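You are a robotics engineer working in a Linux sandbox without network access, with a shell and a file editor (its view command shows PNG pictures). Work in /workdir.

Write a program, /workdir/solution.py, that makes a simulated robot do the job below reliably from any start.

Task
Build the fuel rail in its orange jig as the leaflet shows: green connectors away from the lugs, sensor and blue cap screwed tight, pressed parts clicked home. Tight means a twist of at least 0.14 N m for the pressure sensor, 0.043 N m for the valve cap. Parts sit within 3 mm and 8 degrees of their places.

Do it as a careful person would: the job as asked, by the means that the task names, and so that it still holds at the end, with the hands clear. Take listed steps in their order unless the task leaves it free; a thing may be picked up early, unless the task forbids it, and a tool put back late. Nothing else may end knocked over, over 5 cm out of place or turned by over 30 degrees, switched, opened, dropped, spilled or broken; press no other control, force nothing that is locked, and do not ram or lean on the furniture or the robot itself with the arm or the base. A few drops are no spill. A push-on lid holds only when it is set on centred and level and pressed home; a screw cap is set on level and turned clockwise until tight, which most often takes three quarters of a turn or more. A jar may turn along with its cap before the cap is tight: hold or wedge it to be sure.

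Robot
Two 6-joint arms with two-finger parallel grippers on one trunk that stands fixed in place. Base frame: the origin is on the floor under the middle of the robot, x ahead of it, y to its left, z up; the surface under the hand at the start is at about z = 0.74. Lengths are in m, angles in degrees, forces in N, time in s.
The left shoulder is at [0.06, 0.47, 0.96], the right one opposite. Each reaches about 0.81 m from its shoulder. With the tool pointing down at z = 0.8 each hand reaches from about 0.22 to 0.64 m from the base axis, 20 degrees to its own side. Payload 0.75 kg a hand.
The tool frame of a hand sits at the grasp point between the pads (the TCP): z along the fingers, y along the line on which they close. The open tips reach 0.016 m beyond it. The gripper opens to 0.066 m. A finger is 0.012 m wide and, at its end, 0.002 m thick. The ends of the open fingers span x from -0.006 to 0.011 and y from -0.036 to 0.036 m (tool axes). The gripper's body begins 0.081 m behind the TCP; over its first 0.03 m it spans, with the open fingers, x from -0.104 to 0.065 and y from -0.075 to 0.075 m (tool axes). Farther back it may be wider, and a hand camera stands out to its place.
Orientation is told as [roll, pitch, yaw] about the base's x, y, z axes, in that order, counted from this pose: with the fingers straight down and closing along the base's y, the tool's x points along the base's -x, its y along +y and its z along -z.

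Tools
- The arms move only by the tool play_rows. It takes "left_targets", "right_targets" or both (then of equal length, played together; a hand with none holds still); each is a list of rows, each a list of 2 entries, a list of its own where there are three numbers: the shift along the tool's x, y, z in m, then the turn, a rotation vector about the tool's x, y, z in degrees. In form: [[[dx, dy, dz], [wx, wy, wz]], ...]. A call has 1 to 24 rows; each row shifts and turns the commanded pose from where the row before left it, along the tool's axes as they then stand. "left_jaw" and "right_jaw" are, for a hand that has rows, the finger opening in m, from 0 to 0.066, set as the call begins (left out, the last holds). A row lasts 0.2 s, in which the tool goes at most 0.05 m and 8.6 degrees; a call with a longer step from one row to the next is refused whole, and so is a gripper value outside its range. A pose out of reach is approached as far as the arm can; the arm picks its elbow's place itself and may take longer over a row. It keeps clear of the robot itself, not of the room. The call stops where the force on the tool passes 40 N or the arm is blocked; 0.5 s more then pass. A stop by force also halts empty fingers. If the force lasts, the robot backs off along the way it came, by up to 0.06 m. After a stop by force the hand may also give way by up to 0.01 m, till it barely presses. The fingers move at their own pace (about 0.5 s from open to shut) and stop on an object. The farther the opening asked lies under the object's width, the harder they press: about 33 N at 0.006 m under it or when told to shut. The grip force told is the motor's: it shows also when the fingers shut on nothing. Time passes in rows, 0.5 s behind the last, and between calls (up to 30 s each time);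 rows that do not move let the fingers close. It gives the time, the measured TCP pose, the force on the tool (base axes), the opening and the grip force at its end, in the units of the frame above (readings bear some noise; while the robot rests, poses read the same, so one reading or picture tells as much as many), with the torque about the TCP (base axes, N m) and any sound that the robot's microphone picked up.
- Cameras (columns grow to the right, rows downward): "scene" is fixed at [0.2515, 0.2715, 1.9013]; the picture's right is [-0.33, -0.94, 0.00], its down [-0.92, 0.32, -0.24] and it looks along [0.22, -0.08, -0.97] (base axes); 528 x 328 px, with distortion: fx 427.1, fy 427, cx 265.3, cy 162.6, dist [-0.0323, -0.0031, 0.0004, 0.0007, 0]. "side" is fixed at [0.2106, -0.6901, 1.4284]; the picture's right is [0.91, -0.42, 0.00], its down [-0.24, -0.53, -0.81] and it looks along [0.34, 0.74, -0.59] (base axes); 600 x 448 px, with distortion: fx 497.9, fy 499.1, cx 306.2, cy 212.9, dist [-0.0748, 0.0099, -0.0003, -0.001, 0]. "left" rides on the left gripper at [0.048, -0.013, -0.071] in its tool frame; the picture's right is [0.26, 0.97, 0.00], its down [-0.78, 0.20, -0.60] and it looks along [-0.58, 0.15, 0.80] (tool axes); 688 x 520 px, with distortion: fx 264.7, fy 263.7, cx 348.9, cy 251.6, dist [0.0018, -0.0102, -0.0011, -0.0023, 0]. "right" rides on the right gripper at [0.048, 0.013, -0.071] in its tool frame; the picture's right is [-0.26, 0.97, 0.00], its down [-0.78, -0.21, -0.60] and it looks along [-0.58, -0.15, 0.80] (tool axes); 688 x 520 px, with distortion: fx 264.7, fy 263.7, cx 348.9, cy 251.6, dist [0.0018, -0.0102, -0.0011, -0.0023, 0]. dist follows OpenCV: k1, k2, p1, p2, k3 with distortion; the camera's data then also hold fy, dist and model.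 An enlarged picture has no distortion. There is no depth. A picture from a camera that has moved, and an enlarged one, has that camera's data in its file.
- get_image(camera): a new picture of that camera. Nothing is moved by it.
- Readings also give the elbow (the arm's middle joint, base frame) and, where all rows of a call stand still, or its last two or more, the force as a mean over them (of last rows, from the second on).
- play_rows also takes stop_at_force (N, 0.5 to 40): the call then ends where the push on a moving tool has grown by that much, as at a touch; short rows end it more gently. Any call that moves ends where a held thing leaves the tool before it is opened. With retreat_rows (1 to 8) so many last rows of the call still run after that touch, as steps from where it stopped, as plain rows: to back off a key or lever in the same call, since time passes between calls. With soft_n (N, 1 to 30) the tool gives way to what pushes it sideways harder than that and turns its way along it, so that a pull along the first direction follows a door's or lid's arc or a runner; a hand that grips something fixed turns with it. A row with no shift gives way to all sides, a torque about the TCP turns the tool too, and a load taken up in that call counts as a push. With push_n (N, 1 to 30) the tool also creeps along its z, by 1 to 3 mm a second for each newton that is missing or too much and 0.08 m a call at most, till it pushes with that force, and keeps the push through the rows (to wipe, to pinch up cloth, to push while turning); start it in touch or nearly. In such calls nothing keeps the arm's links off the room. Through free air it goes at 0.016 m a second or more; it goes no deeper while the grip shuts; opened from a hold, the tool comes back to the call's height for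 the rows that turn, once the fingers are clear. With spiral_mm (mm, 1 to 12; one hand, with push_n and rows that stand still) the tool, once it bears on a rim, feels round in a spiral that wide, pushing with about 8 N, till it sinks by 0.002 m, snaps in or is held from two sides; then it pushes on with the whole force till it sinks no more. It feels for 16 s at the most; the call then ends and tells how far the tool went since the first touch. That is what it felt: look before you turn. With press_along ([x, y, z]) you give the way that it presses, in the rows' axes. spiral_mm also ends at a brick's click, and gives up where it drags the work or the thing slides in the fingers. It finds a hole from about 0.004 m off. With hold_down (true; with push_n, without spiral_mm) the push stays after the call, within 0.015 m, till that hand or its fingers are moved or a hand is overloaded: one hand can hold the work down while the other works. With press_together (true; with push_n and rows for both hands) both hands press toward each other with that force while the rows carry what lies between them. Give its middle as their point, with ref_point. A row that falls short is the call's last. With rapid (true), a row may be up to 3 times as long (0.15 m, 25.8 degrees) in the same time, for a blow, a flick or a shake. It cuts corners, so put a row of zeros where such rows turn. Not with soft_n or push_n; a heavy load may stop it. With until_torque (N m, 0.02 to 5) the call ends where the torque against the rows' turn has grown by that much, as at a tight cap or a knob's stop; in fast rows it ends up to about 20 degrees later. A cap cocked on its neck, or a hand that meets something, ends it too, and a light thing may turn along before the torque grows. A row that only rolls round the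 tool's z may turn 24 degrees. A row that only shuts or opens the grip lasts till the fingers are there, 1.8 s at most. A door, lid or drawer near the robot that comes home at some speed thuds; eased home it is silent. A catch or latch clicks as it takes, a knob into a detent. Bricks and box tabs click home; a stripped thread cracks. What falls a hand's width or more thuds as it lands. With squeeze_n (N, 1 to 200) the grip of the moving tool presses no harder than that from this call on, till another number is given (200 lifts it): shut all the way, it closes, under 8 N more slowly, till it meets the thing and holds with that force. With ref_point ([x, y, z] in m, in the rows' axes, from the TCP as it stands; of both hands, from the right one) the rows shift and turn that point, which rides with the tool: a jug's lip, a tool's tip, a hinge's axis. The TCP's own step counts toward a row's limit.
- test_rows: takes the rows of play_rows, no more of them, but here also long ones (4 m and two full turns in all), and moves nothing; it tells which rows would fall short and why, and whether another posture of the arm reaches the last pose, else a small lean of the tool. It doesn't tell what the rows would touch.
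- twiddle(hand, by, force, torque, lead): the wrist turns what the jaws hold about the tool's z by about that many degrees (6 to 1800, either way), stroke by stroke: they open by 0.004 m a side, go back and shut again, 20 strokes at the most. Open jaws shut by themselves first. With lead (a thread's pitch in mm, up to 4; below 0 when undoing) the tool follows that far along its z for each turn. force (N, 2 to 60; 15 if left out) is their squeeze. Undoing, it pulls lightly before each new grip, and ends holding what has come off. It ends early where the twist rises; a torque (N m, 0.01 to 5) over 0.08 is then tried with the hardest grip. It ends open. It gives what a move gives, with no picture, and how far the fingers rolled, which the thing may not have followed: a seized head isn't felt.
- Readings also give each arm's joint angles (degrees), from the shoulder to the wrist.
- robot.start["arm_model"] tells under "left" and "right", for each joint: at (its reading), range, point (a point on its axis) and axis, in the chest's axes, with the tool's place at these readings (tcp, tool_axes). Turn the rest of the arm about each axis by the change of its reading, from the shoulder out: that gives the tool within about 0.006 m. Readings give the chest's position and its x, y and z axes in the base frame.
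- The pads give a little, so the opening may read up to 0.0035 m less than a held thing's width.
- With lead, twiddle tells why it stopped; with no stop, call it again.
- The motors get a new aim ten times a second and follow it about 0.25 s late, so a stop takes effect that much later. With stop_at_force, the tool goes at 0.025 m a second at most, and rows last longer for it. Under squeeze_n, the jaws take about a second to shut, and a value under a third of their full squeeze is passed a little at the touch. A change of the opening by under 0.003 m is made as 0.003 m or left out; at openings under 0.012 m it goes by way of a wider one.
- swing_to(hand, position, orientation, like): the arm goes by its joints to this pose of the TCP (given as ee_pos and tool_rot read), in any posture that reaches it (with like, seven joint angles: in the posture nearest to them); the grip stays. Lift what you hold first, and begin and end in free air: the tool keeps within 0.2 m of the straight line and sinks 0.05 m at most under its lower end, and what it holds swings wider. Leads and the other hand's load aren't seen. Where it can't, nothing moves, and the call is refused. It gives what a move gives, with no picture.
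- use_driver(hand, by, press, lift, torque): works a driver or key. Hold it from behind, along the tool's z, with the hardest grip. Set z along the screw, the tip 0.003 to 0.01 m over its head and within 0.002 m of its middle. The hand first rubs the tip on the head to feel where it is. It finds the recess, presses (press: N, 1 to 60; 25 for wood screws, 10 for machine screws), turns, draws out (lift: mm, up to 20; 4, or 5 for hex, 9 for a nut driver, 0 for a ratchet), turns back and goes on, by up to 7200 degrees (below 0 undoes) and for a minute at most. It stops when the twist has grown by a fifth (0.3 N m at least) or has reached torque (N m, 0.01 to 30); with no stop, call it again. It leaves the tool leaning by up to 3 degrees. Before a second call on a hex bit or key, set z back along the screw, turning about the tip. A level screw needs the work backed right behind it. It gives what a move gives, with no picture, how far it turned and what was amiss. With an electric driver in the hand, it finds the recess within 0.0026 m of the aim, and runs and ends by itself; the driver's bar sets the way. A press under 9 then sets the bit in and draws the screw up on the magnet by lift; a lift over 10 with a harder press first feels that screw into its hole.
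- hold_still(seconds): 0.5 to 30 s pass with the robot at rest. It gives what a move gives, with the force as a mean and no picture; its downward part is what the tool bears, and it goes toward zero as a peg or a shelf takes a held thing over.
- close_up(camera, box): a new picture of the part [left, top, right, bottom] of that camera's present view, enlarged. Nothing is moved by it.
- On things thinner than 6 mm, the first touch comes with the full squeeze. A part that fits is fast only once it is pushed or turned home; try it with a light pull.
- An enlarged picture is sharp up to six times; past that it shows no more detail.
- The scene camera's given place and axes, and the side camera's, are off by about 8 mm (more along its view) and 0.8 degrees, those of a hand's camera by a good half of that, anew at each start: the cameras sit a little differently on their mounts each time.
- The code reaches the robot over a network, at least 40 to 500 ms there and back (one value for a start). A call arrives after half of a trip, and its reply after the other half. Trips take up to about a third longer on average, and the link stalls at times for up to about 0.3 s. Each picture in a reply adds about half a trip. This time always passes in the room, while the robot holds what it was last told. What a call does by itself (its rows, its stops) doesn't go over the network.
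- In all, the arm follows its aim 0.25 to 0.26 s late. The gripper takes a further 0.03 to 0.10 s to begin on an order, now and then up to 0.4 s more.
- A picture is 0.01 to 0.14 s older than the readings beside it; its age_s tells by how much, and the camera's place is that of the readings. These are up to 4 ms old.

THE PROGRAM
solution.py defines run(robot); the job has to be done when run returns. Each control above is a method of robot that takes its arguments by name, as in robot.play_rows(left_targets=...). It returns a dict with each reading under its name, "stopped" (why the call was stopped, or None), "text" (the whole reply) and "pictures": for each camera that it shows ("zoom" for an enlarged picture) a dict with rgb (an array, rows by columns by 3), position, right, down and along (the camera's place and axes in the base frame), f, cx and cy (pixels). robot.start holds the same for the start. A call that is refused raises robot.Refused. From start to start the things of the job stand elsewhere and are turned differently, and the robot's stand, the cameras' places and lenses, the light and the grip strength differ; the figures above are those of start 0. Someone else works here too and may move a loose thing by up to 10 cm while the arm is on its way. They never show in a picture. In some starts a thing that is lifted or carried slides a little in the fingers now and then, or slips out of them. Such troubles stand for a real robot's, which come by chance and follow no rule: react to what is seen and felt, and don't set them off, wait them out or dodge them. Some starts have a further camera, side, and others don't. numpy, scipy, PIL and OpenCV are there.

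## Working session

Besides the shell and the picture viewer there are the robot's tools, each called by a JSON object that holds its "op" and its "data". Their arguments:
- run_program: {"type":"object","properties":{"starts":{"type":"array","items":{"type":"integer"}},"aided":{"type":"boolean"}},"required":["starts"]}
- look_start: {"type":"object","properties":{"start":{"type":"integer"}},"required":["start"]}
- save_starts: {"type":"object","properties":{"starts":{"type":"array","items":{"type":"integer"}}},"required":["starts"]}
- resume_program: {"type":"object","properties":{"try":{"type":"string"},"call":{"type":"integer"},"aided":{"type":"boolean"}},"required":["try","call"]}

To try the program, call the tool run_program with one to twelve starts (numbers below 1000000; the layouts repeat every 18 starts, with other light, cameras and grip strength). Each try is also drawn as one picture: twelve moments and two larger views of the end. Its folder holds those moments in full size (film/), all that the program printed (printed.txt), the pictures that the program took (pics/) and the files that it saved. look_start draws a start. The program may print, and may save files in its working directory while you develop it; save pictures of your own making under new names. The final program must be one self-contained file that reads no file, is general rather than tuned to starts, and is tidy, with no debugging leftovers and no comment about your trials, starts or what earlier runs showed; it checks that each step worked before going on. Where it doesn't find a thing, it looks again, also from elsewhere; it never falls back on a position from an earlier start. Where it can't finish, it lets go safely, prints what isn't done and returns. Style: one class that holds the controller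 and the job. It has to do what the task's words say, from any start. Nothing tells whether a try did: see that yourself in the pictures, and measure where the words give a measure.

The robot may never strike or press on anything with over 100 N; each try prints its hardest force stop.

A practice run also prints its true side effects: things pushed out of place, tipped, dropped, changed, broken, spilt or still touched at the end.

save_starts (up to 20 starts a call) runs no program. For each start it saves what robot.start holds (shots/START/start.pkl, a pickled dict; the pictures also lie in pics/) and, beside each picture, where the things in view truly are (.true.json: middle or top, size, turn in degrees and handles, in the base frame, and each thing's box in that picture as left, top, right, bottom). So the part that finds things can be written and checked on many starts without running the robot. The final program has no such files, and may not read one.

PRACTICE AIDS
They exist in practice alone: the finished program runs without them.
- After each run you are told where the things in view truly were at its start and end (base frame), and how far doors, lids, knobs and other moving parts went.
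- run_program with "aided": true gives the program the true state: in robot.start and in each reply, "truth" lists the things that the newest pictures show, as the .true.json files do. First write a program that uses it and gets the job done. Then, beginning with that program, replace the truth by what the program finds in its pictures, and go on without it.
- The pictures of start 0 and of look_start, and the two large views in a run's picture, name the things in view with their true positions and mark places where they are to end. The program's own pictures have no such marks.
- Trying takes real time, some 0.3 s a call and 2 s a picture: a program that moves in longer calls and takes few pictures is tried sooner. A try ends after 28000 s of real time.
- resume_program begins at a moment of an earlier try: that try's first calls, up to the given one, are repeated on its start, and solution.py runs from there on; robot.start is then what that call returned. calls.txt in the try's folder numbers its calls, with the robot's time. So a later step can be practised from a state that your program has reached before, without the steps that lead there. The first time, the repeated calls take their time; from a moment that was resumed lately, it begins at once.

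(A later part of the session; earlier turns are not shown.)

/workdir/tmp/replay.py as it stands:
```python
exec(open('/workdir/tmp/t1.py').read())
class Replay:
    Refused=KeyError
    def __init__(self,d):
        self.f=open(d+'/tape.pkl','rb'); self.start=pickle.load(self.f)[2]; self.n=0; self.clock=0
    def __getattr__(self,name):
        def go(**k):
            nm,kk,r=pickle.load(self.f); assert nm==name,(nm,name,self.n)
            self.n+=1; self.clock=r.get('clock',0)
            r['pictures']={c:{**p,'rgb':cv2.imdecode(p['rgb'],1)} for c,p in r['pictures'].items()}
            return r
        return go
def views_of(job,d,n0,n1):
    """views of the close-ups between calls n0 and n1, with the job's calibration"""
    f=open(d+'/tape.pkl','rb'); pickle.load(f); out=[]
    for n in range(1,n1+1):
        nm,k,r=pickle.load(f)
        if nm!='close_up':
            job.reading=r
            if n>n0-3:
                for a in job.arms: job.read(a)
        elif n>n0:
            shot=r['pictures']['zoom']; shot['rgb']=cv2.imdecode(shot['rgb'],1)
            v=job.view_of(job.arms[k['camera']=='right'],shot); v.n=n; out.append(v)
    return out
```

```bash
cd /workdir && cat dev/harness.py dev/common.py; cat tmp/bench.py tmp/tp.py
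```

```text
# ---------------------------------------------------------------- development harness
import pickle, time, os, traceback, sys
np.set_printoptions(precision=2, suppress=True, linewidth=200)
cv2.setNumThreads(1)
LOG = open('log.txt', 'a')


def note(*a):
    print(*a, file=LOG, flush=True)


class Tap:
    def __init__(self, robot):
        self.inner, self.start, self.Refused, self.n = robot, robot.start, robot.Refused, 0
        self.file = open('tape.pkl', 'wb')
        self.truth = robot.start.get('truth')
        self.clock = 0
        pickle.dump(('start', {}, robot.start), self.file)

    def __getattr__(self, name):
        def go(**k):
            r = getattr(self.inner, name)(**k)
            self.n += 1
            self.clock = r.get('clock', self.clock)
            self.truth = r.get('truth', self.truth)
            slim = dict(r)
            slim['pictures'] = {c: {**p, 'rgb': cv2.imencode('.png', p['rgb'], [cv2.IMWRITE_PNG_COMPRESSION, 1])[1]} for c, p in (r.get('pictures') or {}).items()}
            pickle.dump((name, k, slim), self.file)
            self.file.flush()
            odd = [l for l in r['text'].split('\n') if not l.startswith(('left', 'right', 'chest', 'clock', 'stops so far'))]
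            if name != 'close_up' and odd:
                note('   #%d %s:' % (self.n, name), ' | '.join(odd)[:400])
            return r
        return go


def overlay(view, things, name, gain=1.0):
    t = view.tones
    l = t[..., 0] + np.log(136)
    b = l - 2 * t[..., 2] / 3
    g = l + t[..., 2] / 3 - t[..., 1] / 2
    im = np.clip((np.exp(np.dstack([b, g, g + t[..., 1]])) - 8) * gain, 0, 255).astype(np.uint8).copy()
    cv2.drawContours(im, cv2.findContours(view.masked.copy(), cv2.RETR_LIST, cv2.CHAIN_APPROX_NONE)[0], -1, (255, 0, 255), 1)
    for shape, pose in things:
        rows = edges(view, shape, pose)
        if len(rows):
            px, across, _ = trace(view, rows, pose)
            for p, a in zip(px, across[:, ::-1] * [1.5, -1.5]):
                cv2.line(im, tuple(((p - a) * 16).astype(int)), tuple(((p + a) * 16).astype(int)), (255, 255, 0), 1, cv2.LINE_AA, 4)
    if name:
        cv2.imwrite(name, im)
    return im


class Dev(FuelRailJob):
    def __init__(self, robot):
        super().__init__(robot if type(robot).__name__ != 'Robot' else Tap(robot))

    def say(self, *a):
        note('#%d t=%.0f cpu=%.0f' % (self.robot.n, self.robot.clock, time.process_time()), *a)

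    def checkpoint(self, tag=''):
        state = {k: v for k, v in self.__dict__.items() if k not in ('robot', 'maps', 'barred', 'reading', 'stop_after') and not callable(v)}
        state['barred'] = cv2.imencode('.png', self.barred)[1]
        pickle.dump(state, open('state%04d.pkl' % self.robot.n, 'wb'))
        self.say('checkpoint', tag)

    @classmethod
    def restore(cls, robot, path):
        self = cls.__new__(cls)
        self.__dict__.update(pickle.load(open(path, 'rb')))
        self.robot, self.maps, self.reading = robot if type(robot).__name__ != 'Robot' else Tap(robot), {}, robot.start
        self.robot.n = int(path[-8:-4])
        self.barred = cv2.imdecode(self.barred, 0)
        for part in self.parts:
            part.drawing = DRAWINGS[part.kind]
            part.weight = WEIGHTS.get(part.kind, 0.2)
        self.fixed = [(FIXTURE, np.eye(4))]
        self.rail_heading = getattr(self, 'rail_heading', None)
        for arm in self.arms:
            arm.pinned = False
            arm.setbacks = getattr(arm, 'setbacks', [])
        old, self.steps, self.clicked = getattr(self, 'steps', []), leaflet(), False
        fitted = [p for p in self.parts if getattr(p, 'fitted', False)]
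        for s, o in zip(self.steps, old):
            s.done, s.part = o.done, getattr(o, "part", None)
            if s.done and s.part is None:
                s.part = next(p for p in fitted if p.kind == s.kind and not any(t.part is p for t in self.steps))
        return self

    def find_camera(self, arm):
        s = super().find_camera(arm)
        d = difference(arm.told_camera, arm.camera)
        self.say('camera', arm.name, '%.2f' % s, arm.camera[:3, 3] - arm.told_camera[:3, 3], d[3:] / DEG)
        return s

    def sight_jig(self, view, doubt=None):
        before = self.pose(view.arm, view.q) @ view.arm.camera
        ok = super().sight_jig(view, doubt)
        d = difference(before @ inverse(view.arm.camera), view.pose @ inverse(view.arm.camera))
        self.say('jig', view.arm.name, ok, d[:3], d[3:] / DEG)
        return ok


def run(robot):
    try:
        trial(robot)
    except Exception:
        note(traceback.format_exc())
        print('EXCEPTION', traceback.format_exc()[-300:])


def legacy(robot, S):
    """A job restored from the old survey checkpoints."""
    import glob
    job = Dev.restore(robot, sorted(glob.glob('/workdir/runs/013_start%d/state*.pkl' % S))[-1])
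    views, _ = pickle.load(open('/workdir/runs/013_start%d/survey.pkl' % S, 'rb'))
    for v in views:
        v.tones = v.tones.astype(np.float32)
    job.map_clutter(views)
    job.parts = [Record(kind=k, drawing=DRAWINGS[k], pose=p, last=None, weight=WEIGHTS.get(k, 0.2), fitted=False)
                 for k, p in pickle.load(open('/workdir/tmp/parts%d.pkl' % S, 'rb'))]
    return job


import resource, fcntl, select, ctypes


def r1(v):
    return np.round(v, 1)


class X(Dev):
    shots = 0
    trail = []
    stop_after = None

    def follow(self, view, shape, pose, doubt, blockers):
        fit = super().follow(view, shape, pose, doubt, blockers)
        pose = np.reshape(pose, (-1, 4, 4))[0]
        d = difference(pose, fit.pose)
        self.shots += 1
        name = 'f%04d_%d.jpg' % (self.robot.n, self.shots)
        overlay(view, [(shape, fit.pose)], name)
        kind = next((k for k, s in DRAWINGS.items() if s is shape), 'jig')
        self.say('  follow', kind, name, 'merit %.2f' % fit.merit, r1(carried(fit.pose, shape.middle) - carried(pose, shape.middle)), r1(pose[:3, :3] @ d[3:] / DEG))
        return fit

    def sight_jig(self, view, doubt=None):
        return FuelRailJob.sight_jig(self, view, doubt)

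    def survey(self, around=None, reach=2000.0):
        self.say('survey', around, reach)
        lock = None
        while lock is None and around is None:
            for k in range(3):
                f = open('/tmp/survey%d.lock' % k, 'w')
                try:
                    fcntl.flock(f, fcntl.LOCK_EX | fcntl.LOCK_NB)
                    lock = f
                    break
                except OSError:
                    f.close()
            else:
                select.select([], [], [], 2)
        super().survey(around, reach)
        ctypes.CDLL('libc.so.6').malloc_trim(0)
        if lock:
            lock.close()
        if around is None and not self.steps[0].done:
            self.checkpoint('survey')

    def scan(self, around=None, reach=2000.0):
        views = super().scan(around, reach)
        self.say('views', len(views))
        return views

    def take(self, part, fitting):
        self.say('take', part.kind, r1(part.pose[:3, 3]), 'tilt %.0f' % (slant(part.pose) / DEG))
        return super().take(part, fitting)

    def close_on(self, arm, part, grasp, pose):
        r = super().close_on(arm, part, grasp, pose)
        g = grasps_of(part.kind)
        self.say('  close_on', arm.name, 'w %.1f end %d lean %.0f' % (g.widths[grasp], g.ends[grasp], g.leans[grasp] / DEG), 'open %.1f' % arm.opening, 'FAILED' if r is None else r1((r - g.poses[grasp])[[0, 2], 3]), 'q', (arm.q / DEG).round())
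        return r

    def put_down(self, arm, fitting):
        part = arm.held
        r = super().put_down(arm, fitting)
        self.say('put down', r, None if part.pose is None else r1(part.pose[:3, 3]))
        return r

    def lower(self, arm):
        self.say('LOWER', arm.held.kind)
        super().lower(arm)

    def hand_over(self, giver, meeting):
        self.say('meeting cost %.1f fitting %.1f' % (meeting.cost, meeting.fitting))
        super().hand_over(giver, meeting)
        self.say('handed', [a.held is not None for a in self.arms], [round(a.opening, 1) for a in self.arms])

    def set_aside(self, part):
        self.say('SET ASIDE', part.kind)
        super().set_aside(part)

    def shove(self, part):
        self.say('SHOVE', part.kind, r1(part.pose[:3, 3]), 'room %.1f' % self.room_at(part))
        super().shove(part)
        self.say('shoved', None if part.pose is None else (r1(part.pose[:3, 3]), 'room %.1f' % self.room_at(part)))

    def relieve(self, arm):
        super().relieve(arm)
        self.say('  relieved', (arm.q / DEG).round(1), 'load %.2f' % shoulder_load(arm.q, 4.0))

    def look_at(self, part):
        before = [self.covered(part, self.pose(a) @ a.camera) for a in self.arms]
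        arm = super().look_at(part)
        self.say('  look_at', part.kind, arm.name, 'covered', np.round(before, 2), '-> %.2f' % self.covered(part, self.pose(arm) @ arm.camera))
        return arm

    def look_for(self, part):
        self.say('LOST', part.kind)
        super().look_for(part)

    def bear(self, arm, goal, point, force):
        if not self.trail:
            self.trail.append('at %s' % r1(self.miss(arm, goal, point)))
        super().bear(arm, goal, point, force)
        self.trail.append('%d:%.1f' % (force, self.miss(arm, goal, point)[2]))

    def push(self, arm, goal, point, depth, most):
        self.trail = []
        h = super().push(arm, goal, point, depth, most)
        self.say('  push', arm.name, ' '.join(self.trail), 'CLICK' if self.clicked else 'no click', r1(self.miss(arm, goal, point)), 'open %.1f' % arm.opening, 'q', (arm.q / DEG).round())
        return h

    def plan_cant(self, step):
        s = super().plan_cant(step)
        if s is not None:
            self.say('  cant', r1(s[:3, 2]), r1(slant(s) / DEG))
        return s

    def tucked(self, arm, shoulder):
        path = super().tucked(arm, shoulder)
        if path is None:
            self.say('  NO TUCK from', (arm.q / DEG).round(1))
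        else:
            self.say('  tuck from', (arm.q / DEG).round(1), 'to', (path[-1] / DEG).round(), 'load %.2f' % shoulder_load(path[-1], 4.0), 'roll %.0f' % (slant(self.pose(arm, path[-1]) @ arm.held.in_hand) / DEG), 'rows', len(path))
        return path

    def stroke(self, arm, pose, start, end, push=0.0):
        t = super().stroke(arm, pose, start, end, push)
        self.trail.append('%.2f' % t)
        self.last_stroke = r1((self.pose(arm) @ arm.held.in_hand - pose)[:3, 3])
        return t

    def screw(self, arm, step, seat, height):
        self.trail = []
        self.say('  range', r1(np.array(self.spin_range(arm, seat)) / DEG))
        ok = super().screw(arm, step, seat, height)
        self.say('  screw', ok, ' '.join(self.trail), self.last_stroke)
        return ok

    def inspect(self, arm, step):
        fit = super().inspect(arm, step)
        o = difference(step.seat, fit.pose)
        self.say('  inspect %.2f' % fit.merit, r1(o[:3]), 'lean %.1f spin %.1f' % (slant(fit.pose) / DEG, o[5] / DEG))
        return fit

    def perform(self, step):
        if step.done:
            return True
        self.say('STEP', step.kind, step.seat[:2, 3])
        ok = super().perform(step)
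        self.checkpoint('%s %s' % (step.kind, 'DONE' if ok else 'FAILED'))
        return ok and step.kind != self.stop_after

    def drive(self, arm, path, exact=False):
        q0 = arm.q.copy()
        ok = super().drive(arm, path, exact)
        with open('drives.pkl', 'ab') as f:
            pickle.dump((arm.side, arm.held.weight if arm.held else 0, ok, exact, q0, np.array(path[-3:]), arm.bias.copy(), arm.q.copy(), self.robot.n), f)
        return ok


def resumed(robot, path, stop_after=None):
    job = X.restore(robot, path)
    job.stop_after = stop_after
    job.get_ready = lambda: True
    for arm in job.arms:
        job.read(arm)
    return job
__name__='x'
exec(open('/workdir/tmp/replay.py').read())
import glob,re
def survey_state(S,k=-1):
    d=glob.glob('/workdir/runs/03[678]_start%d'%S)[0]
    L=open(d+'/log.txt').read().split('\n')
    first=[int(l.split()[0][1:]) for l in L if 'STEP' in l]
    n=[int(l.split()[0][1:]) for l in L if 'checkpoint survey' in l]
    n0=[int(l.split()[0][1:]) for l in L if 'survey None' in l]
    n=[k for k in n if not first or k<=first[0]]
    return d,n0[:len(n)],n
def load(S,k=0):
    d,n0,n=survey_state(S)
    job=offline(d+'/state%04d.pkl'%n[k]); ref=offline(d+'/state%04d.pkl'%n[-1])
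    views=views_of(job,d,n0[k],n[k])
    for p in job.parts: p.pose=None
    for a in job.arms: a.sightings=a.sightings[:8]
    for v in views: job.sight_jig(v)
    return job,ref,views
if sys.argv[1:] and sys.argv[1].isdigit():
  for S in map(int,sys.argv[1:]):
    job,ref,views=load(S)
    t=time.process_time(); merits={}
    rec=job.recognise
    def recognise(kind,*a):
        f=rec(kind,*a); merits.setdefault(kind,[]).append(round(float(f.merit),2)); return f
    job.recognise=recognise
    job.find_parts(views,LIKELY)
    odd=[(p.kind,r1(p.pose[:3,3])) for p in job.parts if p.pose is not None and not any(q.kind==p.kind and q.pose is not None and np.linalg.norm((p.pose-q.pose)[:3,3])<4 for q in ref.parts)]
    print(S,'%.0fs'%(time.process_time()-t),'missing',[p.kind for p in job.parts if p.pose is None],'odd',odd,{k:v for k,v in merits.items() if min(v)<0.6},flush=True)
import pickle,sys,numpy as np
d=sys.argv[1]; a,b=int(sys.argv[2]),int(sys.argv[3])
f=open(d+'/tape.pkl','rb'); n=0
while True:
    try: name,k,r=pickle.load(f)
    except EOFError: break
    if a<=n<=b and name!='close_up':
        for h in ('left','right'):
            if h+'_targets' in k or k.get('hand')==h:
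                rows=k.get(h+'_targets',[])
                print(n,name,h,'rows',len(rows),'max mm %.0f deg %.1f'%(max([np.linalg.norm(x[0])*1000 for x in rows]+[0]),max([np.linalg.norm(x[1]) for x in rows]+[0])),'t',r['clock'],'pos',r[h+'_ee_pos'],'rot',r[h+'_tool_rot'],'w',r[h+'_grip_width'],'ff',r[h+'_finger_force'],'F',r[h+'_wrist_force'],r['stopped'] or '', [l for l in r['text'].splitlines() if l.startswith('heard')] or '')
    n+=1
```

```bash
cd /workdir && cat src/a_base.py src/b_shapes.py
```

```text
"""Builds the fuel rail in its jig.

The hand cameras do all the seeing: drawings of the parts are fitted to the edges in their pictures.
The jig serves as the gauge that both arms are calibrated against, and as the frame of the work:
x runs along the rail to the inlet, y towards the lugs, z up from the table.
Lengths are in mm, angles in radians unless named as degrees; a pose is a 4 x 4 matrix.
"""
from contextlib import contextmanager, suppress
from functools import cache
from itertools import product
from types import SimpleNamespace as Record

import cv2
import numpy as np
from scipy.spatial import ConvexHull
from scipy.spatial.transform import Rotation

DEG = np.pi / 180


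# ---------------------------------------------------------------- poses

def unit(v):
    return v / np.maximum(np.linalg.norm(v, axis=-1, keepdims=True), 1e-12)


def shift(x=0.0, y=0.0, z=0.0):
    """A pure translation, or a stack of them."""
    offset = np.stack(np.broadcast_arrays(x, y, z), -1)
    pose = np.broadcast_to(np.eye(4), offset.shape[:-1] + (4, 4)).copy()
    pose[..., :3, 3] = offset
    return pose


def turn(axis, angle):
    """A rotation about axis 'x', 'y' or 'z', or a stack of them."""
    i, j = {'x': (1, 2), 'y': (2, 0), 'z': (0, 1)}[axis]
    pose = np.broadcast_to(np.eye(4), np.shape(angle) + (4, 4)).copy()
    pose[..., i, i] = pose[..., j, j] = np.cos(angle)
    pose[..., j, i] = np.sin(angle)
    pose[..., i, j] = -pose[..., j, i]
    return pose


def frame(rotation, position):
    pose = np.eye(4)
    pose[:3, :3], pose[:3, 3] = rotation, position
    return pose


def inverse(pose):
    return np.linalg.inv(pose)


def nudge(step):
    """The pose that a shift and a rotation vector (six numbers) stand for."""
    return frame(Rotation.from_rotvec(step[3:]).as_matrix(), step[:3])


def difference(a, b):
    """The shift and rotation vector that lead from pose a to pose b, in the axes of a."""
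    step = inverse(a) @ b
    return np.r_[step[:3, 3], Rotation.from_matrix(step[:3, :3]).as_rotvec()]


def carried(pose, points):
    return np.asarray(points) @ pose[:3, :3].T + pose[:3, 3]


def adjoint(pose):
    """Takes a small motion given in the frame `pose` to the frame that `pose` is given in."""
    rotation = pose[:3, :3]
    return np.block([[rotation, np.cross(pose[:3, 3], rotation.T).T], [np.zeros((3, 3)), rotation]])


def scatter(lengths, degrees):
    """The covariance of a pose with these standard deviations along and about its axes."""
    return np.diag(np.r_[np.broadcast_to(lengths, 3), np.broadcast_to(degrees, 3) * DEG] ** 2)


def slant(pose):
    """The angle between the z axis of a pose and the vertical."""
    return np.arccos(np.clip(pose[..., 2, 2], -1, 1))


def heading(pose):
    """The angle at which the x axis of a pose points, seen from above."""
    return np.arctan2(pose[1, 0], pose[0, 0])


def apart(a, b, length, degrees):
    """Whether two poses of a part differ by more than so much, in place or in the direction of its axis."""
    return np.linalg.norm(a[:3, 3] - b[:3, 3]) > length or a[:3, 2] @ b[:3, 2] < np.cos(degrees * DEG)


def hand_turns(rng, count, lean):
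    """Random orientations of a hand that points down, leaning by so many degrees at most."""
    tilt, towards, yaw = rng.uniform((0, -np.pi, -np.pi), (lean * DEG, np.pi, np.pi), (count, 3)).T
    return turn('z', towards) @ turn('x', tilt) @ turn('z', yaw) @ frame(FINGERS_DOWN, 0)


FINGERS_DOWN = np.diag([-1.0, 1.0, -1.0])
SPINS = turn('z', np.arange(24) * 15 * DEG)


# ---------------------------------------------------------------- the arm

SIDES = {'left': -1.0, 'right': 1.0}
TABLE_HEIGHT = 740.0
UPPER_ARM, FOREARM, HAND = np.array([60.0, 0.0, 300.0]), 300.0, 199.7
CRANK = np.arctan2(UPPER_ARM[0], UPPER_ARM[2])
LEAST_BEND = 21 * DEG
JOINT_LIMITS = np.array([[-150, -60, 30, -150, 12, -168], [150, 70, 150, 150, 122, 168]]) * DEG
JOINT_STIFFNESS = np.array([150, 260, 380, 58, 130, 10]) * 1000.0
SHOULDER_LIFTS = 9.55


def links(side, q):
    """The frames of the six joints and of the tool, seen from the shoulder."""
    q = np.moveaxis(q, -1, 0)
    waist = turn('z', side * q[0])
    shoulder = waist @ turn('y', q[1])
    elbow = shoulder @ shift(*UPPER_ARM) @ turn('y', q[2])
    forearm = elbow @ shift(z=FOREARM) @ turn('z', side * q[3])
    wrist = forearm @ turn('y', q[4])
    flange = wrist @ turn('z', side * q[5])
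    return np.array([waist, shoulder, elbow, forearm, wrist, flange, flange @ shift(z=HAND)])


def joint_axes(side, frames):
    return frames[np.arange(6), :3, [2, 1, 1, 2, 1, 2]] * np.array([side, 1, 1, side, 1, side])[:, None]


def jacobian(side, frames, point):
    """How a point that rides with the tool moves and turns with each joint."""
    axes = joint_axes(side, frames)
    return np.vstack([np.cross(axes, point - frames[:6, :3, 3]).T, axes.T])


def weight_torques(side, q):
    """The torque, in N m, that the arm's own weight puts on each joint."""
    frames = links(side, q)
    axes, torques = joint_axes(side, frames), np.zeros(6)
    for link, mass, centre in ((1, 0.8, (42, 0, 210)), (2, 0.7, (0, 0, 150)), (5, 0.6, (-15, 0, 80))):
        levers = carried(frames[link], centre) - frames[:link + 1, :3, 3]
        torques[:link + 1] += (axes[:link + 1] * np.cross(levers, [0, 0, -0.00981 * mass])).sum(1)
    return torques


def shoulder_load(q, weight):
    """The torque, in N m, on the shoulder from the arm's own weight and from one in the hand."""
    _, shoulder, elbow, forearm, wrist, _ = np.moveaxis(q, -1, 0)
    dip = shoulder + elbow
    hand = np.cos(wrist) * np.sin(dip) + np.sin(wrist) * np.cos(forearm) * np.cos(dip)
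    return ((5.58 + 0.306 * weight) * np.sin(shoulder + CRANK) + (2.8 + 0.3 * weight) * np.sin(dip) +
            (0.47 + 0.21 * weight) * hand)


def joints_for(side, poses):
    """Joint angles for tool poses seen from the shoulder, and whether the arm is long enough."""
    wrist = poses[..., :3, 3] - HAND * poses[..., :3, 2]
    radius, upper = np.hypot(wrist[..., 0], wrist[..., 1]), np.linalg.norm(UPPER_ARM)
    cosine = (radius ** 2 + wrist[..., 2] ** 2 - upper ** 2 - FOREARM ** 2) / (2 * upper * FOREARM)
    bend = np.arccos(np.clip(cosine, -1, np.cos(LEAST_BEND)))
    rise = np.arctan2(radius, wrist[..., 2]) - np.arctan2(FOREARM * np.sin(bend), upper + FOREARM * np.cos(bend))
    waist = np.arctan2(wrist[..., 1], wrist[..., 0])
    rest = turn('y', -rise - bend) @ turn('z', -waist) @ poses
    q = [side * waist, rise - CRANK, bend + CRANK, side * np.arctan2(rest[..., 1, 2], rest[..., 0, 2]),
         slant(rest), side * np.arctan2(rest[..., 2, 1], -rest[..., 2, 0])]
    return np.stack(q, -1), cosine <= np.cos(LEAST_BEND)


def strain(q):
    """How near to its limits an arm is; with the elbow stretched, friction also reads as a large force."""
    _, _, elbow, forearm, wrist, roll = np.moveaxis(q / DEG, -1, 0)
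    return (np.maximum(56 - elbow, 0) / 12) ** 2 + (np.maximum(38 - elbow, 0) / 2) ** 2 + (forearm / 100) ** 2 + \
        (roll / 160) ** 6 + (np.maximum(abs(wrist - 68) - 38, 0) / 17) ** 2


# ---------------------------------------------------------------- drawings

METAL, PALE, BLACK, ORANGE, RED, AMBER, YELLOW, BRASS, GREEN, BLUE = range(10)
BACKDROP = -1


def solid(corners, paint, step=3.0, foot=False):
    """A convex piece. Each crease sample holds: point, tangent, and for both faces normal, way in and paint."""
    corners = np.array(corners, float)
    hull = ConvexHull(corners)
    normals, middles = hull.equations[:, :3], corners[hull.simplices].mean(1)
    creases = []
    for a, neighbours in enumerate(hull.neighbors):
        for k, b in enumerate(neighbours):
            start, end = corners[np.delete(hull.simplices[a], k)]
            on_floor = max(start[2], end[2]) < corners[:, 2].min() + 1e-6
            if b < a or normals[a] @ normals[b] > 0.999 or (on_floor and not foot):
                continue
            count, tangent = round(np.linalg.norm(end - start) / step), unit(end - start)
            ways = [unit(way - tangent * (way @ tangent)) for way in middles[[a, b]] - start]
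            creases += [np.r_[start + (i + 0.5) / count * (end - start), tangent, normals[a], normals[b],
                              ways[0], ways[1], paint, paint] for i in range(count)]
    planes = np.unique(hull.equations.round(6), axis=0)
    return Record(creases=creases, bands=[], cones=[], planes=[planes], hulls=[corners])


def turned(profile, x=0.0, y=0.0, step=2.0, opaque=True):
    """A round piece from its profile of (radius, height[, paint from here on]), drawn up the outside."""
    knots = np.array([knot[:2] for knot in profile], float)
    paints = []
    for knot in profile:
        paints.append(knot[2] if len(knot) > 2 else paints[-1])
    ways = unit(np.diff(knots, axis=0))
    creases, bands, cones, hulls = [], [], [], []
    for k in range(1, len(knots) - 1):
        (radius, z), before, after = knots[k], ways[k - 1], ways[k]
        count = max(10, int(2 * np.pi * radius / step))
        for angle in (np.arange(count) + 0.37 * k) * 2 * np.pi / count:
            c, s = np.cos(angle), np.sin(angle)
            flat = np.array([(before[1], -before[0]), (after[1], -after[0]), -before, after])
            creases.append(np.r_[x + radius * c, y + radius * s, z, -s, c, 0,
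                                 (flat[:, [0, 0, 1]] * [c, s, 1]).ravel(), paints[k - 1], paints[k]])
    around = np.arange(12) * np.pi / 6
    for low, high, way, paint in zip(knots, knots[1:], ways, paints):
        count = int(np.linalg.norm(high - low) / step * 1.5 + 0.3) if way[1] > 0.3 else 0
        bands += [np.r_[x, y, low + (i + 0.5) / count * (high - low), way, paint] for i in range(count)]
        cones.append(np.r_[x, y, low, high - low])
        if way[1] > 0.3:
            rims = [np.c_[x + r * np.cos(around), y + r * np.sin(around), np.full(12, z)]
                    for r, z in np.linspace(low, high, 2 + int(abs(high - low)[0] / 1.5))]
            hulls += [np.vstack(pair) for pair in zip(rims, rims[1:])]
    return Record(creases=creases, bands=bands, cones=cones * opaque, planes=[], hulls=hulls * opaque)


def bulk(corners):
    """A piece that is only in the way; its edges aren't looked for."""
    return Record(creases=[], bands=[], cones=[], planes=[], hulls=[np.array(corners, float)])


def block(x0, x1, y0, y1, z0, z1, chamfer=0.0):
    corners = []
    for x, dx in ((x0, chamfer), (x1, -chamfer)):
        for y, dy in ((y0, chamfer), (y1, -chamfer)):
            corners += [(u, v, z) for u, v in ((x + dx, y), (x, y + dy)) for z in (z0, z1 - chamfer)]
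            corners.append((x + dx, y + dy, z1))
    return np.unique(corners, axis=0)


def plate(x, y, half_x, half_y, radius, z0, z1):
    return [(x + sx * (half_x - radius + radius * np.cos(a)), y + sy * (half_y - radius + radius * np.sin(a)), z)
            for sx in (1, -1) for sy in (1, -1) for a in np.arange(4) * np.pi / 6 for z in (z0, z1)]


def hexagon(x, y, flats, z0, z1, phase=0.0):
    return [(x + flats / 3 ** 0.5 * np.cos(a), y + flats / 3 ** 0.5 * np.sin(a), z)
            for a in np.arange(6) * np.pi / 3 + phase for z in (z0, z1)]


def drawing(*pieces):
    """Pieces joined to one drawing."""
    def stack(name, width):
        return np.array([row for piece in pieces for row in getattr(piece, name)]).reshape(-1, width)

    planes = [group for piece in pieces for group in piece.planes]
    hulls = [hull for piece in pieces for hull in piece.hulls]
    corners = np.vstack(hulls)
    middle = (corners.min(0) + corners.max(0)) / 2
    return Record(creases=stack('creases', 20), bands=stack('bands', 7), cones=stack('cones', 6),
                  planes=np.vstack(planes + [np.zeros((0, 4))]), firsts=np.cumsum([0] + list(map(len, planes)))[:-1],
                  hulls=hulls, corners=corners, skin=np.vstack([corners, stack('creases', 20)[::4, :3]]), middle=middle,
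                  radius=np.linalg.norm(corners - middle, axis=1).max())


def distance_from(hulls, points):
    """About how far points lie outside a set of convex hulls."""
    return np.min([(points @ planes[:, :3].T + planes[:, 3]).max(-1)
                   for planes in (np.unique(ConvexHull(hull).equations.round(4), axis=0) for hull in hulls)], axis=0)


def hidden(shape, points, eye):
    """Which points the drawing hides from the eye."""
    sight, covered = eye - points, np.zeros(len(points), bool)
    if len(shape.planes):
        slope = sight @ shape.planes[:, :3].T
        entering = slope < -1e-9
        crossing = -(points @ shape.planes[:, :3].T + shape.planes[:, 3]) / np.where(abs(slope) < 1e-9, 1e-9, slope)
        enter = np.maximum.reduceat(np.where(entering, crossing, 0), shape.firsts, 1)
        leave = np.minimum.reduceat(np.where(entering, 1, crossing), shape.firsts, 1)
        covered |= (np.maximum(enter, 0) < np.minimum(leave, 1)).any(1)
    if len(shape.cones):
        x, y, r, z, dr, dz = shape.cones.T
        climb = np.where(abs(sight[:, 2:]) < 1e-4, 1e-4, sight[:, 2:])
        t0, dt = (z - points[:, 2:]) / climb, dz / climb
        ax, ay = points[:, :1] + t0 * sight[:, :1] - x, points[:, 1:2] + t0 * sight[:, 1:2] - y
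        bx, by = dt * sight[:, :1], dt * sight[:, 1:2]
        a, b = bx * bx + by * by - dr * dr + 1e-12, ax * bx + ay * by - r * dr
        square = b * b - a * (ax * ax + ay * ay - r * r)
        for sign in (1, -1):
            s = (sign * np.sqrt(np.maximum(square, 0)) - b) / a
            covered |= ((square > 0) & (s >= 0) & (s <= 1) & (t0 + s * dt > 0) & (t0 + s * dt < 1)).any(1)
    return covered


def outline(shape, eye):
    """The edges facing the eye, as rows of point, tangent, way across, outward way, paint before and after."""
    c = shape.creases
    sight = unit(eye - c[:, :3])
    first, second = (c[:, 6:9] * sight).sum(1) > 0.02, (c[:, 9:12] * sight).sum(1) > 0.02
    across = c[:, 15:18] * second[:, None] - c[:, 12:15] * first[:, None]
    across[second & ~first] *= -1
    rows = [np.c_[c[:, :6], across, unit(c[:, 6:9] + c[:, 9:12]), np.where(first, c[:, 18], c[:, 19]),
                  np.where(first & second, c[:, 19], BACKDROP)][first | second]]
    x, y, r, z, dr, dz, paint = shape.bands.T
    grazing = (r - dr / dz * (z - eye[2])) / np.maximum(np.hypot(eye[0] - x, eye[1] - y), 1e-6)
    for sign in (1, -1):
        angle = np.arctan2(eye[1] - y, eye[0] - x) + sign * np.arccos(np.clip(grazing, -1, 1))
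        cos, sin = np.cos(angle), np.sin(angle)
        normal = np.c_[dz * cos, dz * sin, -dr]
        rows.append(np.c_[x + r * cos, y + r * sin, z, dr * cos, dr * sin, dz, normal, normal,
                          paint, np.full(len(x), BACKDROP)][abs(grazing) < 0.97])
    return np.vstack(rows)


# ---------------------------------------------------------------- the things of the job

RAIL_SEAT = shift(z=26.0)
HOLDER_X, HOLDER_Y, HOLDER_TOP = 290.0, 65.0, 20.0
HOLDER_HOLES = [(side * HOLDER_X, HOLDER_Y + (k - 1.5) * 58, radius)
                for side, radii in ((-1, [7.1] * 4), (1, [6.6, 6.2, 5.5, 5.5])) for k, radius in enumerate(radii)]
CUPS, LUG_HOLE = (-139.5, -46.5, 46.5, 139.5), 26.0
ORANGE_BLOCKS = [(-18, 18, -22, 22)] + [box for s in (1, -1) for box in (
    (93 * s - 14, 93 * s + 14, -12, 41), (165 * s - 18, 165 * s + 18, -22, 22))]


def fixture_drawing():
    """The jig and the two strips of holes beside it."""
    pieces = [solid(plate(0, 9, 215, 49, 6, 0, 8), PALE, 8)]
    pieces += [solid(block(*box, 8, 26, 2.7), ORANGE, 5, foot=True) for box in ORANGE_BLOCKS]
    for s in (1, -1):
        cheek = ((12.5, 26), (22, 26), (22, 39), (15.5, 39), (12.5, 34.2))
        pieces += [solid([(165 * s + x, side * y, z) for x in (-12, 12) for y, z in cheek], ORANGE, 4)
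                   for side in (1, -1)]
        stop = ((190.5, 8), (200, 8), (200, 39), (193.5, 39), (190.5, 34.2))
        pieces.append(solid([(s * x, y, z) for y in (-14, 14) for x, z in stop], ORANGE, 4, foot=True))
        pieces.append(solid(plate(s * HOLDER_X, HOLDER_Y, 26, 122, 7, 0, 6), PALE, 9))
        pieces.append(solid(plate(s * HOLDER_X, HOLDER_Y, 15, 102.6, 1.5, 6, HOLDER_TOP), PALE, 9))
        pieces += [bulk(hexagon(206.5 * s, 9 + y, 10, 8, 13)) for y in (-40, 40)]
        pieces += [bulk(hexagon(s * HOLDER_X + x, HOLDER_Y + y, 10, 6, 11)) for x in (-17, 17) for y in (-112, 112)]
    pieces += [turned([(r + 1, HOLDER_TOP, PALE), (r, HOLDER_TOP), (r - 0.1, HOLDER_TOP - 1)], x, y, opaque=False)
               for x, y, r in HOLDER_HOLES]
    return drawing(*pieces)


def rail_drawing():
    def boss(x, radius, top, mouth, bore):
        return turned([(radius + 1, 18, METAL), (radius, 18), (radius, top - 0.6), (radius - 0.6, top),
                       (mouth, top), (bore, top - mouth + bore), (bore, 18)], x, step=2.5)

    pieces = [solid(block(-190, 190, -12, 12, 0, 18, 2.8), METAL, 5)]
    pieces += [boss(x, 10.1, 32, 8.5, 6.9) for x in CUPS] + [boss(0, 11, 28, 7.4, 6.1), boss(93, 9.4, 28, 7.2, 5.8)]
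    for x in (-93, 93):
        pieces.append(solid(plate(x, 22, 12, 17, 3, 0, 10), METAL))
        pieces.append(turned([(7.2, 10, METAL), (6.2, 10), (5.2, 9), (5.2, 8)], x, LUG_HOLE, opaque=False))
    pieces.append(turned([(4, 18, METAL), (4, 41.2), (5.2, 42.4), (4, 43.6), (4, 56.5), (3, 58), (0, 58)], 179))
    pieces.append(solid(hexagon(-93, 0, 13, 18, 27, 30 * DEG), BRASS, foot=True))
    pieces.append(turned([(3.9, 27, BRASS), (3.9, 35.2), (3.1, 36), (0, 36)], -93))
    return drawing(*pieces)


def injector_drawing():
    """O-ring end at the origin, connector towards -y."""
    half = block(-8, 8, -6.05, 6.05, 0, 11.05, 1.85)
    connector = carried(shift(z=34.3) @ turn('x', 114.3 * DEG) @ shift(z=16.5), np.vstack([half, -half]))
    body = [(0, 0, METAL), (5.2, 0), (6.6, 1.8), (6.6, 3.6, BLUE), (6.6, 5.6, METAL), (6.6, 11, BLACK), (8.35, 11),
            (8.35, 45), (7.8, 45, METAL), (7.8, 55), (4.7, 55), (4.7, 77.1), (3.5, 78.3), (0, 78.3)]
    return drawing(turned(body), solid(connector, GREEN, 2, foot=True))


def sensor_drawing():
    top = [(8.5, 20.2, BRASS), (8.5, 21.6), (10.85, 21.6), (10.85, 25.7), (9.05, 27.5), (8.3, 27.5, BLACK), (8.3, 44),
           (7.3, 45), (0, 45)]
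    return drawing(turned([(0, 0, BRASS), (4.55, 0), (5.55, 1.9), (5.55, 9.8)]), turned(top),
                   solid(hexagon(0, 0, 24, 10.7, 19.3) + hexagon(0, 0, 22.2, 9.8, 20.2), BRASS, 2, foot=True))


def cap_drawing(radius, height, bore, paint):
    return drawing(turned([(bore, 3, paint), (bore, 0.4), (radius, 0.4), (radius, height - 1), (radius - 1, height),
                           (0, height)], step=1.5))


FIXTURE = fixture_drawing()
DRAWINGS = {
    'rail': rail_drawing(),
    'injector': injector_drawing(),
    'sensor': sensor_drawing(),
    'ring': drawing(turned([(5.2, 1.5, AMBER), (5.2, 0.5), (10.5, 0.5), (10.5, 9.5), (10, 10), (6.2, 10), (5.2, 9),
                            (5.2, 1.5)], step=1.5)),
    'nozzle cap': cap_drawing(7.4, 18, 5.2, YELLOW),
    'inlet cap': cap_drawing(7.45, 18, 5.0, RED),
    'valve cap': cap_drawing(7.15, 16, 4.6, BLUE),
    'bush': drawing(turned([(0, 0, BLACK), (3.9, 0), (4.9, 1.2), (4.9, 8), (8.9, 8), (8.9, 21.4), (8.2, 22.1),
                            (5.05, 22.1, METAL), (3.1, 22.1, BLACK), (0, 22.1)], step=1.5)),
    'damper': drawing(turned([(0, 0.2, METAL), (4.6, 0.2), (5.5, 1.4), (5.5, 10), (9.1, 10), (16, 14, PALE),
                              (16, 27.2, METAL), (12, 32.1, PALE), (0, 32.1)])),
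}

# What gives a part away: a paint, where on the part it is, its least area, and the (tilt, spin) degrees it rests in.
ANY_WAY = ((0, 0), (90, 0), (180, 0))
MARKS = {
    'rail': (BRASS, (-93, 0, 27), 30, ((0, 0),)),
    'injector': (GREEN, (0, -17, 26), 60, ((80, 0), (94, 0), (80, 180), (94, 180), (88, -40), (88, -140))),
    'sensor': (BRASS, (0, 0, 15), 120, ((88, 0), (100, 0), (88, 30), (100, 30), (55, 0), (0, 0), (180, 0))),
    'ring': (AMBER, (0, 0, 6), 90, ((0, 0), (90, 0))),
    'nozzle cap': (YELLOW, (0, 0, 9), 80, ANY_WAY),
    'inlet cap': (RED, (0, 0, 9), 80, ANY_WAY),
    'valve cap': (BLUE, (0, 0, 8), 70, ANY_WAY),
    'bush': (BLACK, (0, 0, 13), 110, ANY_WAY),
    'damper': (METAL, (0, 0, 19), 150, (*ANY_WAY, (51, 0), (129, 0))),
}

# Sections of a finger in the tool frame: z, x from, x to, inner face beyond half the opening, thickness.
FINGER = np.array([(15.8, -1.5, 8.5, 0.1, 1.6), (-24.6, -15.7, 16.4, 3.9, 15.6), (-45, -27, 28, 5, 23),
                   (-66, -31, 31, 5, 23)])
TIP, PAD_X = FINGER[0, 0], 3.5
HAND_BLOCKS = [(-42, 42, -75, 75, -125, -72), (-104, -30, -26, 26, -135, -81), (30, 66, -28, 28, -95, -62),
               (-36, 36, -36, 36, -235, -120)]


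def finger_corners(side, opening, sections=FINGER):
    return np.array([(x, side * (opening / 2 + inner + depth), z) for z, x0, x1, inner, thickness in sections
                     for x in (x0, x1) for depth in (0, thickness)])


def fingertip_drawing(opening):
    """The front part of both fingers, with the window in their inner faces."""
    pieces = []
    for side in (1, -1):
        pieces.append(solid(finger_corners(side, opening, FINGER[:2]), BLACK, 1.0))
        apex = np.array([3.0, side * (opening / 2 + 2.1), -5.7])
        window = []
        for x in (6.8, -6.1):
            way = np.array([x, side * (opening / 2 + 3.85), -24.6]) - apex
            window += [np.r_[apex + t * way, unit(way), 0, -side, 0, 0, -side, 0, -1, 0, 0, 1, 0, 0, BLACK, BLACK]
                       for t in np.linspace(0.05, 0.95, 18)]
        pieces.append(Record(creases=window, bands=[], cones=[], planes=[], hulls=[]))
    return drawing(*pieces)


def skin(x0, x1, y0, y1, z0, z1, step):
    """Points on the faces of a box."""
    grid = np.stack(np.meshgrid(*[np.linspace(a, b, int(np.ceil((b - a) / step)) + 1)
                                  for a, b in ((x0, x1), (y0, y1), (z0, z1))]), -1).reshape(-1, 3)
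    return grid[((grid == (x0, y0, z0)) | (grid == (x1, y1, z1))).any(1)]


def finger_skin():
    """Points on the finger at +y of a shut hand."""
    layers = []
    for z in np.r_[np.arange(TIP, -10, -2.5), np.arange(-12, -67, -6)]:
        x0, x1, inner, thickness = [np.interp(-z, -FINGER[:, 0], column) for column in FINGER.T[1:]]
        layers.append(skin(x0, x1, inner, inner + thickness, z, z, 4 if z > -10 else 8))
    return np.vstack(layers)


FINGER_SKIN = finger_skin()
HAND_SKIN = np.vstack([skin(*box, 16) for box in HAND_BLOCKS])


def fingers(opening):
    return np.vstack([(FINGER_SKIN + [0, opening / 2, 0]) * [1, side, 1] for side in (1, -1)])


def hand_hulls(opening):
    return [block(*box) for box in HAND_BLOCKS] + [finger_corners(side, opening, FINGER[k:k + 2])
                                                   for side in (1, -1) for k in range(len(FINGER) - 1)]


# Where a part may be gripped: the height on its axis, its width there, the end that is held, and the drawback.
TOP, FOOT = 0, 1
HOLDS = {
    'rail': ((26, 22, TOP, 0),),
    'injector': ((50.5, 15.6, TOP, 0), (12.5, 16.7, FOOT, 0), (61, 9.4, TOP, 3)),
    'sensor': ((35, 16.6, TOP, 0), (15, 27.7, FOOT, 0), (2, 11.1, FOOT, 0.5)),
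    'ring': ((6.3, 21, TOP, 0),),
    'nozzle cap': ((10, 14.8, TOP, 0), (16, 14.8, TOP, 1), (2, 14.8, FOOT, 1)),
    'inlet cap': ((10, 14.9, TOP, 0), (16, 14.9, TOP, 1), (2, 14.9, FOOT, 1)),
    'valve cap': ((9, 14.3, TOP, 0), (14.5, 14.3, TOP, 1), (1.5, 14.3, FOOT, 1)),
    'bush': ((16.5, 17.8, TOP, 0), (20.3, 17.8, TOP, 1), (-0.3, 9.8, FOOT, 0), (5.5, 9.8, FOOT, 0)),
    'damper': ((21, 32, TOP, 0), (3, 11, FOOT, 0)),
}
# How deep in the hand the held spot lies, how much wider than the part the fingers come down, and the drawback.
BITES = ((11.3, 9, 0), (13.8, 5.5, 1))


@cache
def grasps_of(kind):
    """Every way to hold a part that keeps the fingers off the rest of it; the poses are the part's in the tool frame."""
    shape, rows = DRAWINGS[kind], []
    near = [hull for hull in shape.hulls if abs(hull[:, 0]).min() < 40 or np.ptp(hull[:, 0]) > 80]
    leans = np.arange(-50, 51, 5) if kind == 'rail' else np.r_[-170:181:10, -135, -125, -55, -45, -35, 35, 45, 55, 125, 135]
    for (height, width, end, drawback), (depth, gap, shallow) in product(HOLDS[kind], BITES):
        points = np.vstack([fingers(width + 2), fingers(width + gap)])
        points = points[points[:, 2] > -30]
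        for lean in leans * DEG:
            poses = shift(PAD_X, 0, depth) @ turn('y', lean) @ turn('x', np.pi) @ SPINS @ shift(z=-height)
            tried = poses if kind in ('rail', 'injector') else poses[:1]
            free = distance_from(near, (points - tried[:, None, :3, 3]) @ tried[:, :3, :3]).min(1) > 0.2
            rows += [(pose, (width, width + gap), width, width + gap, depth, end, lean, drawback + shallow)
                     for pose in poses[np.broadcast_to(free, len(poses))]]
    names = ('poses', 'spans', 'widths', 'openings', 'depths', 'ends', 'leans', 'drawbacks')
    return Record(**dict(zip(names, map(np.array, zip(*rows)))))
```

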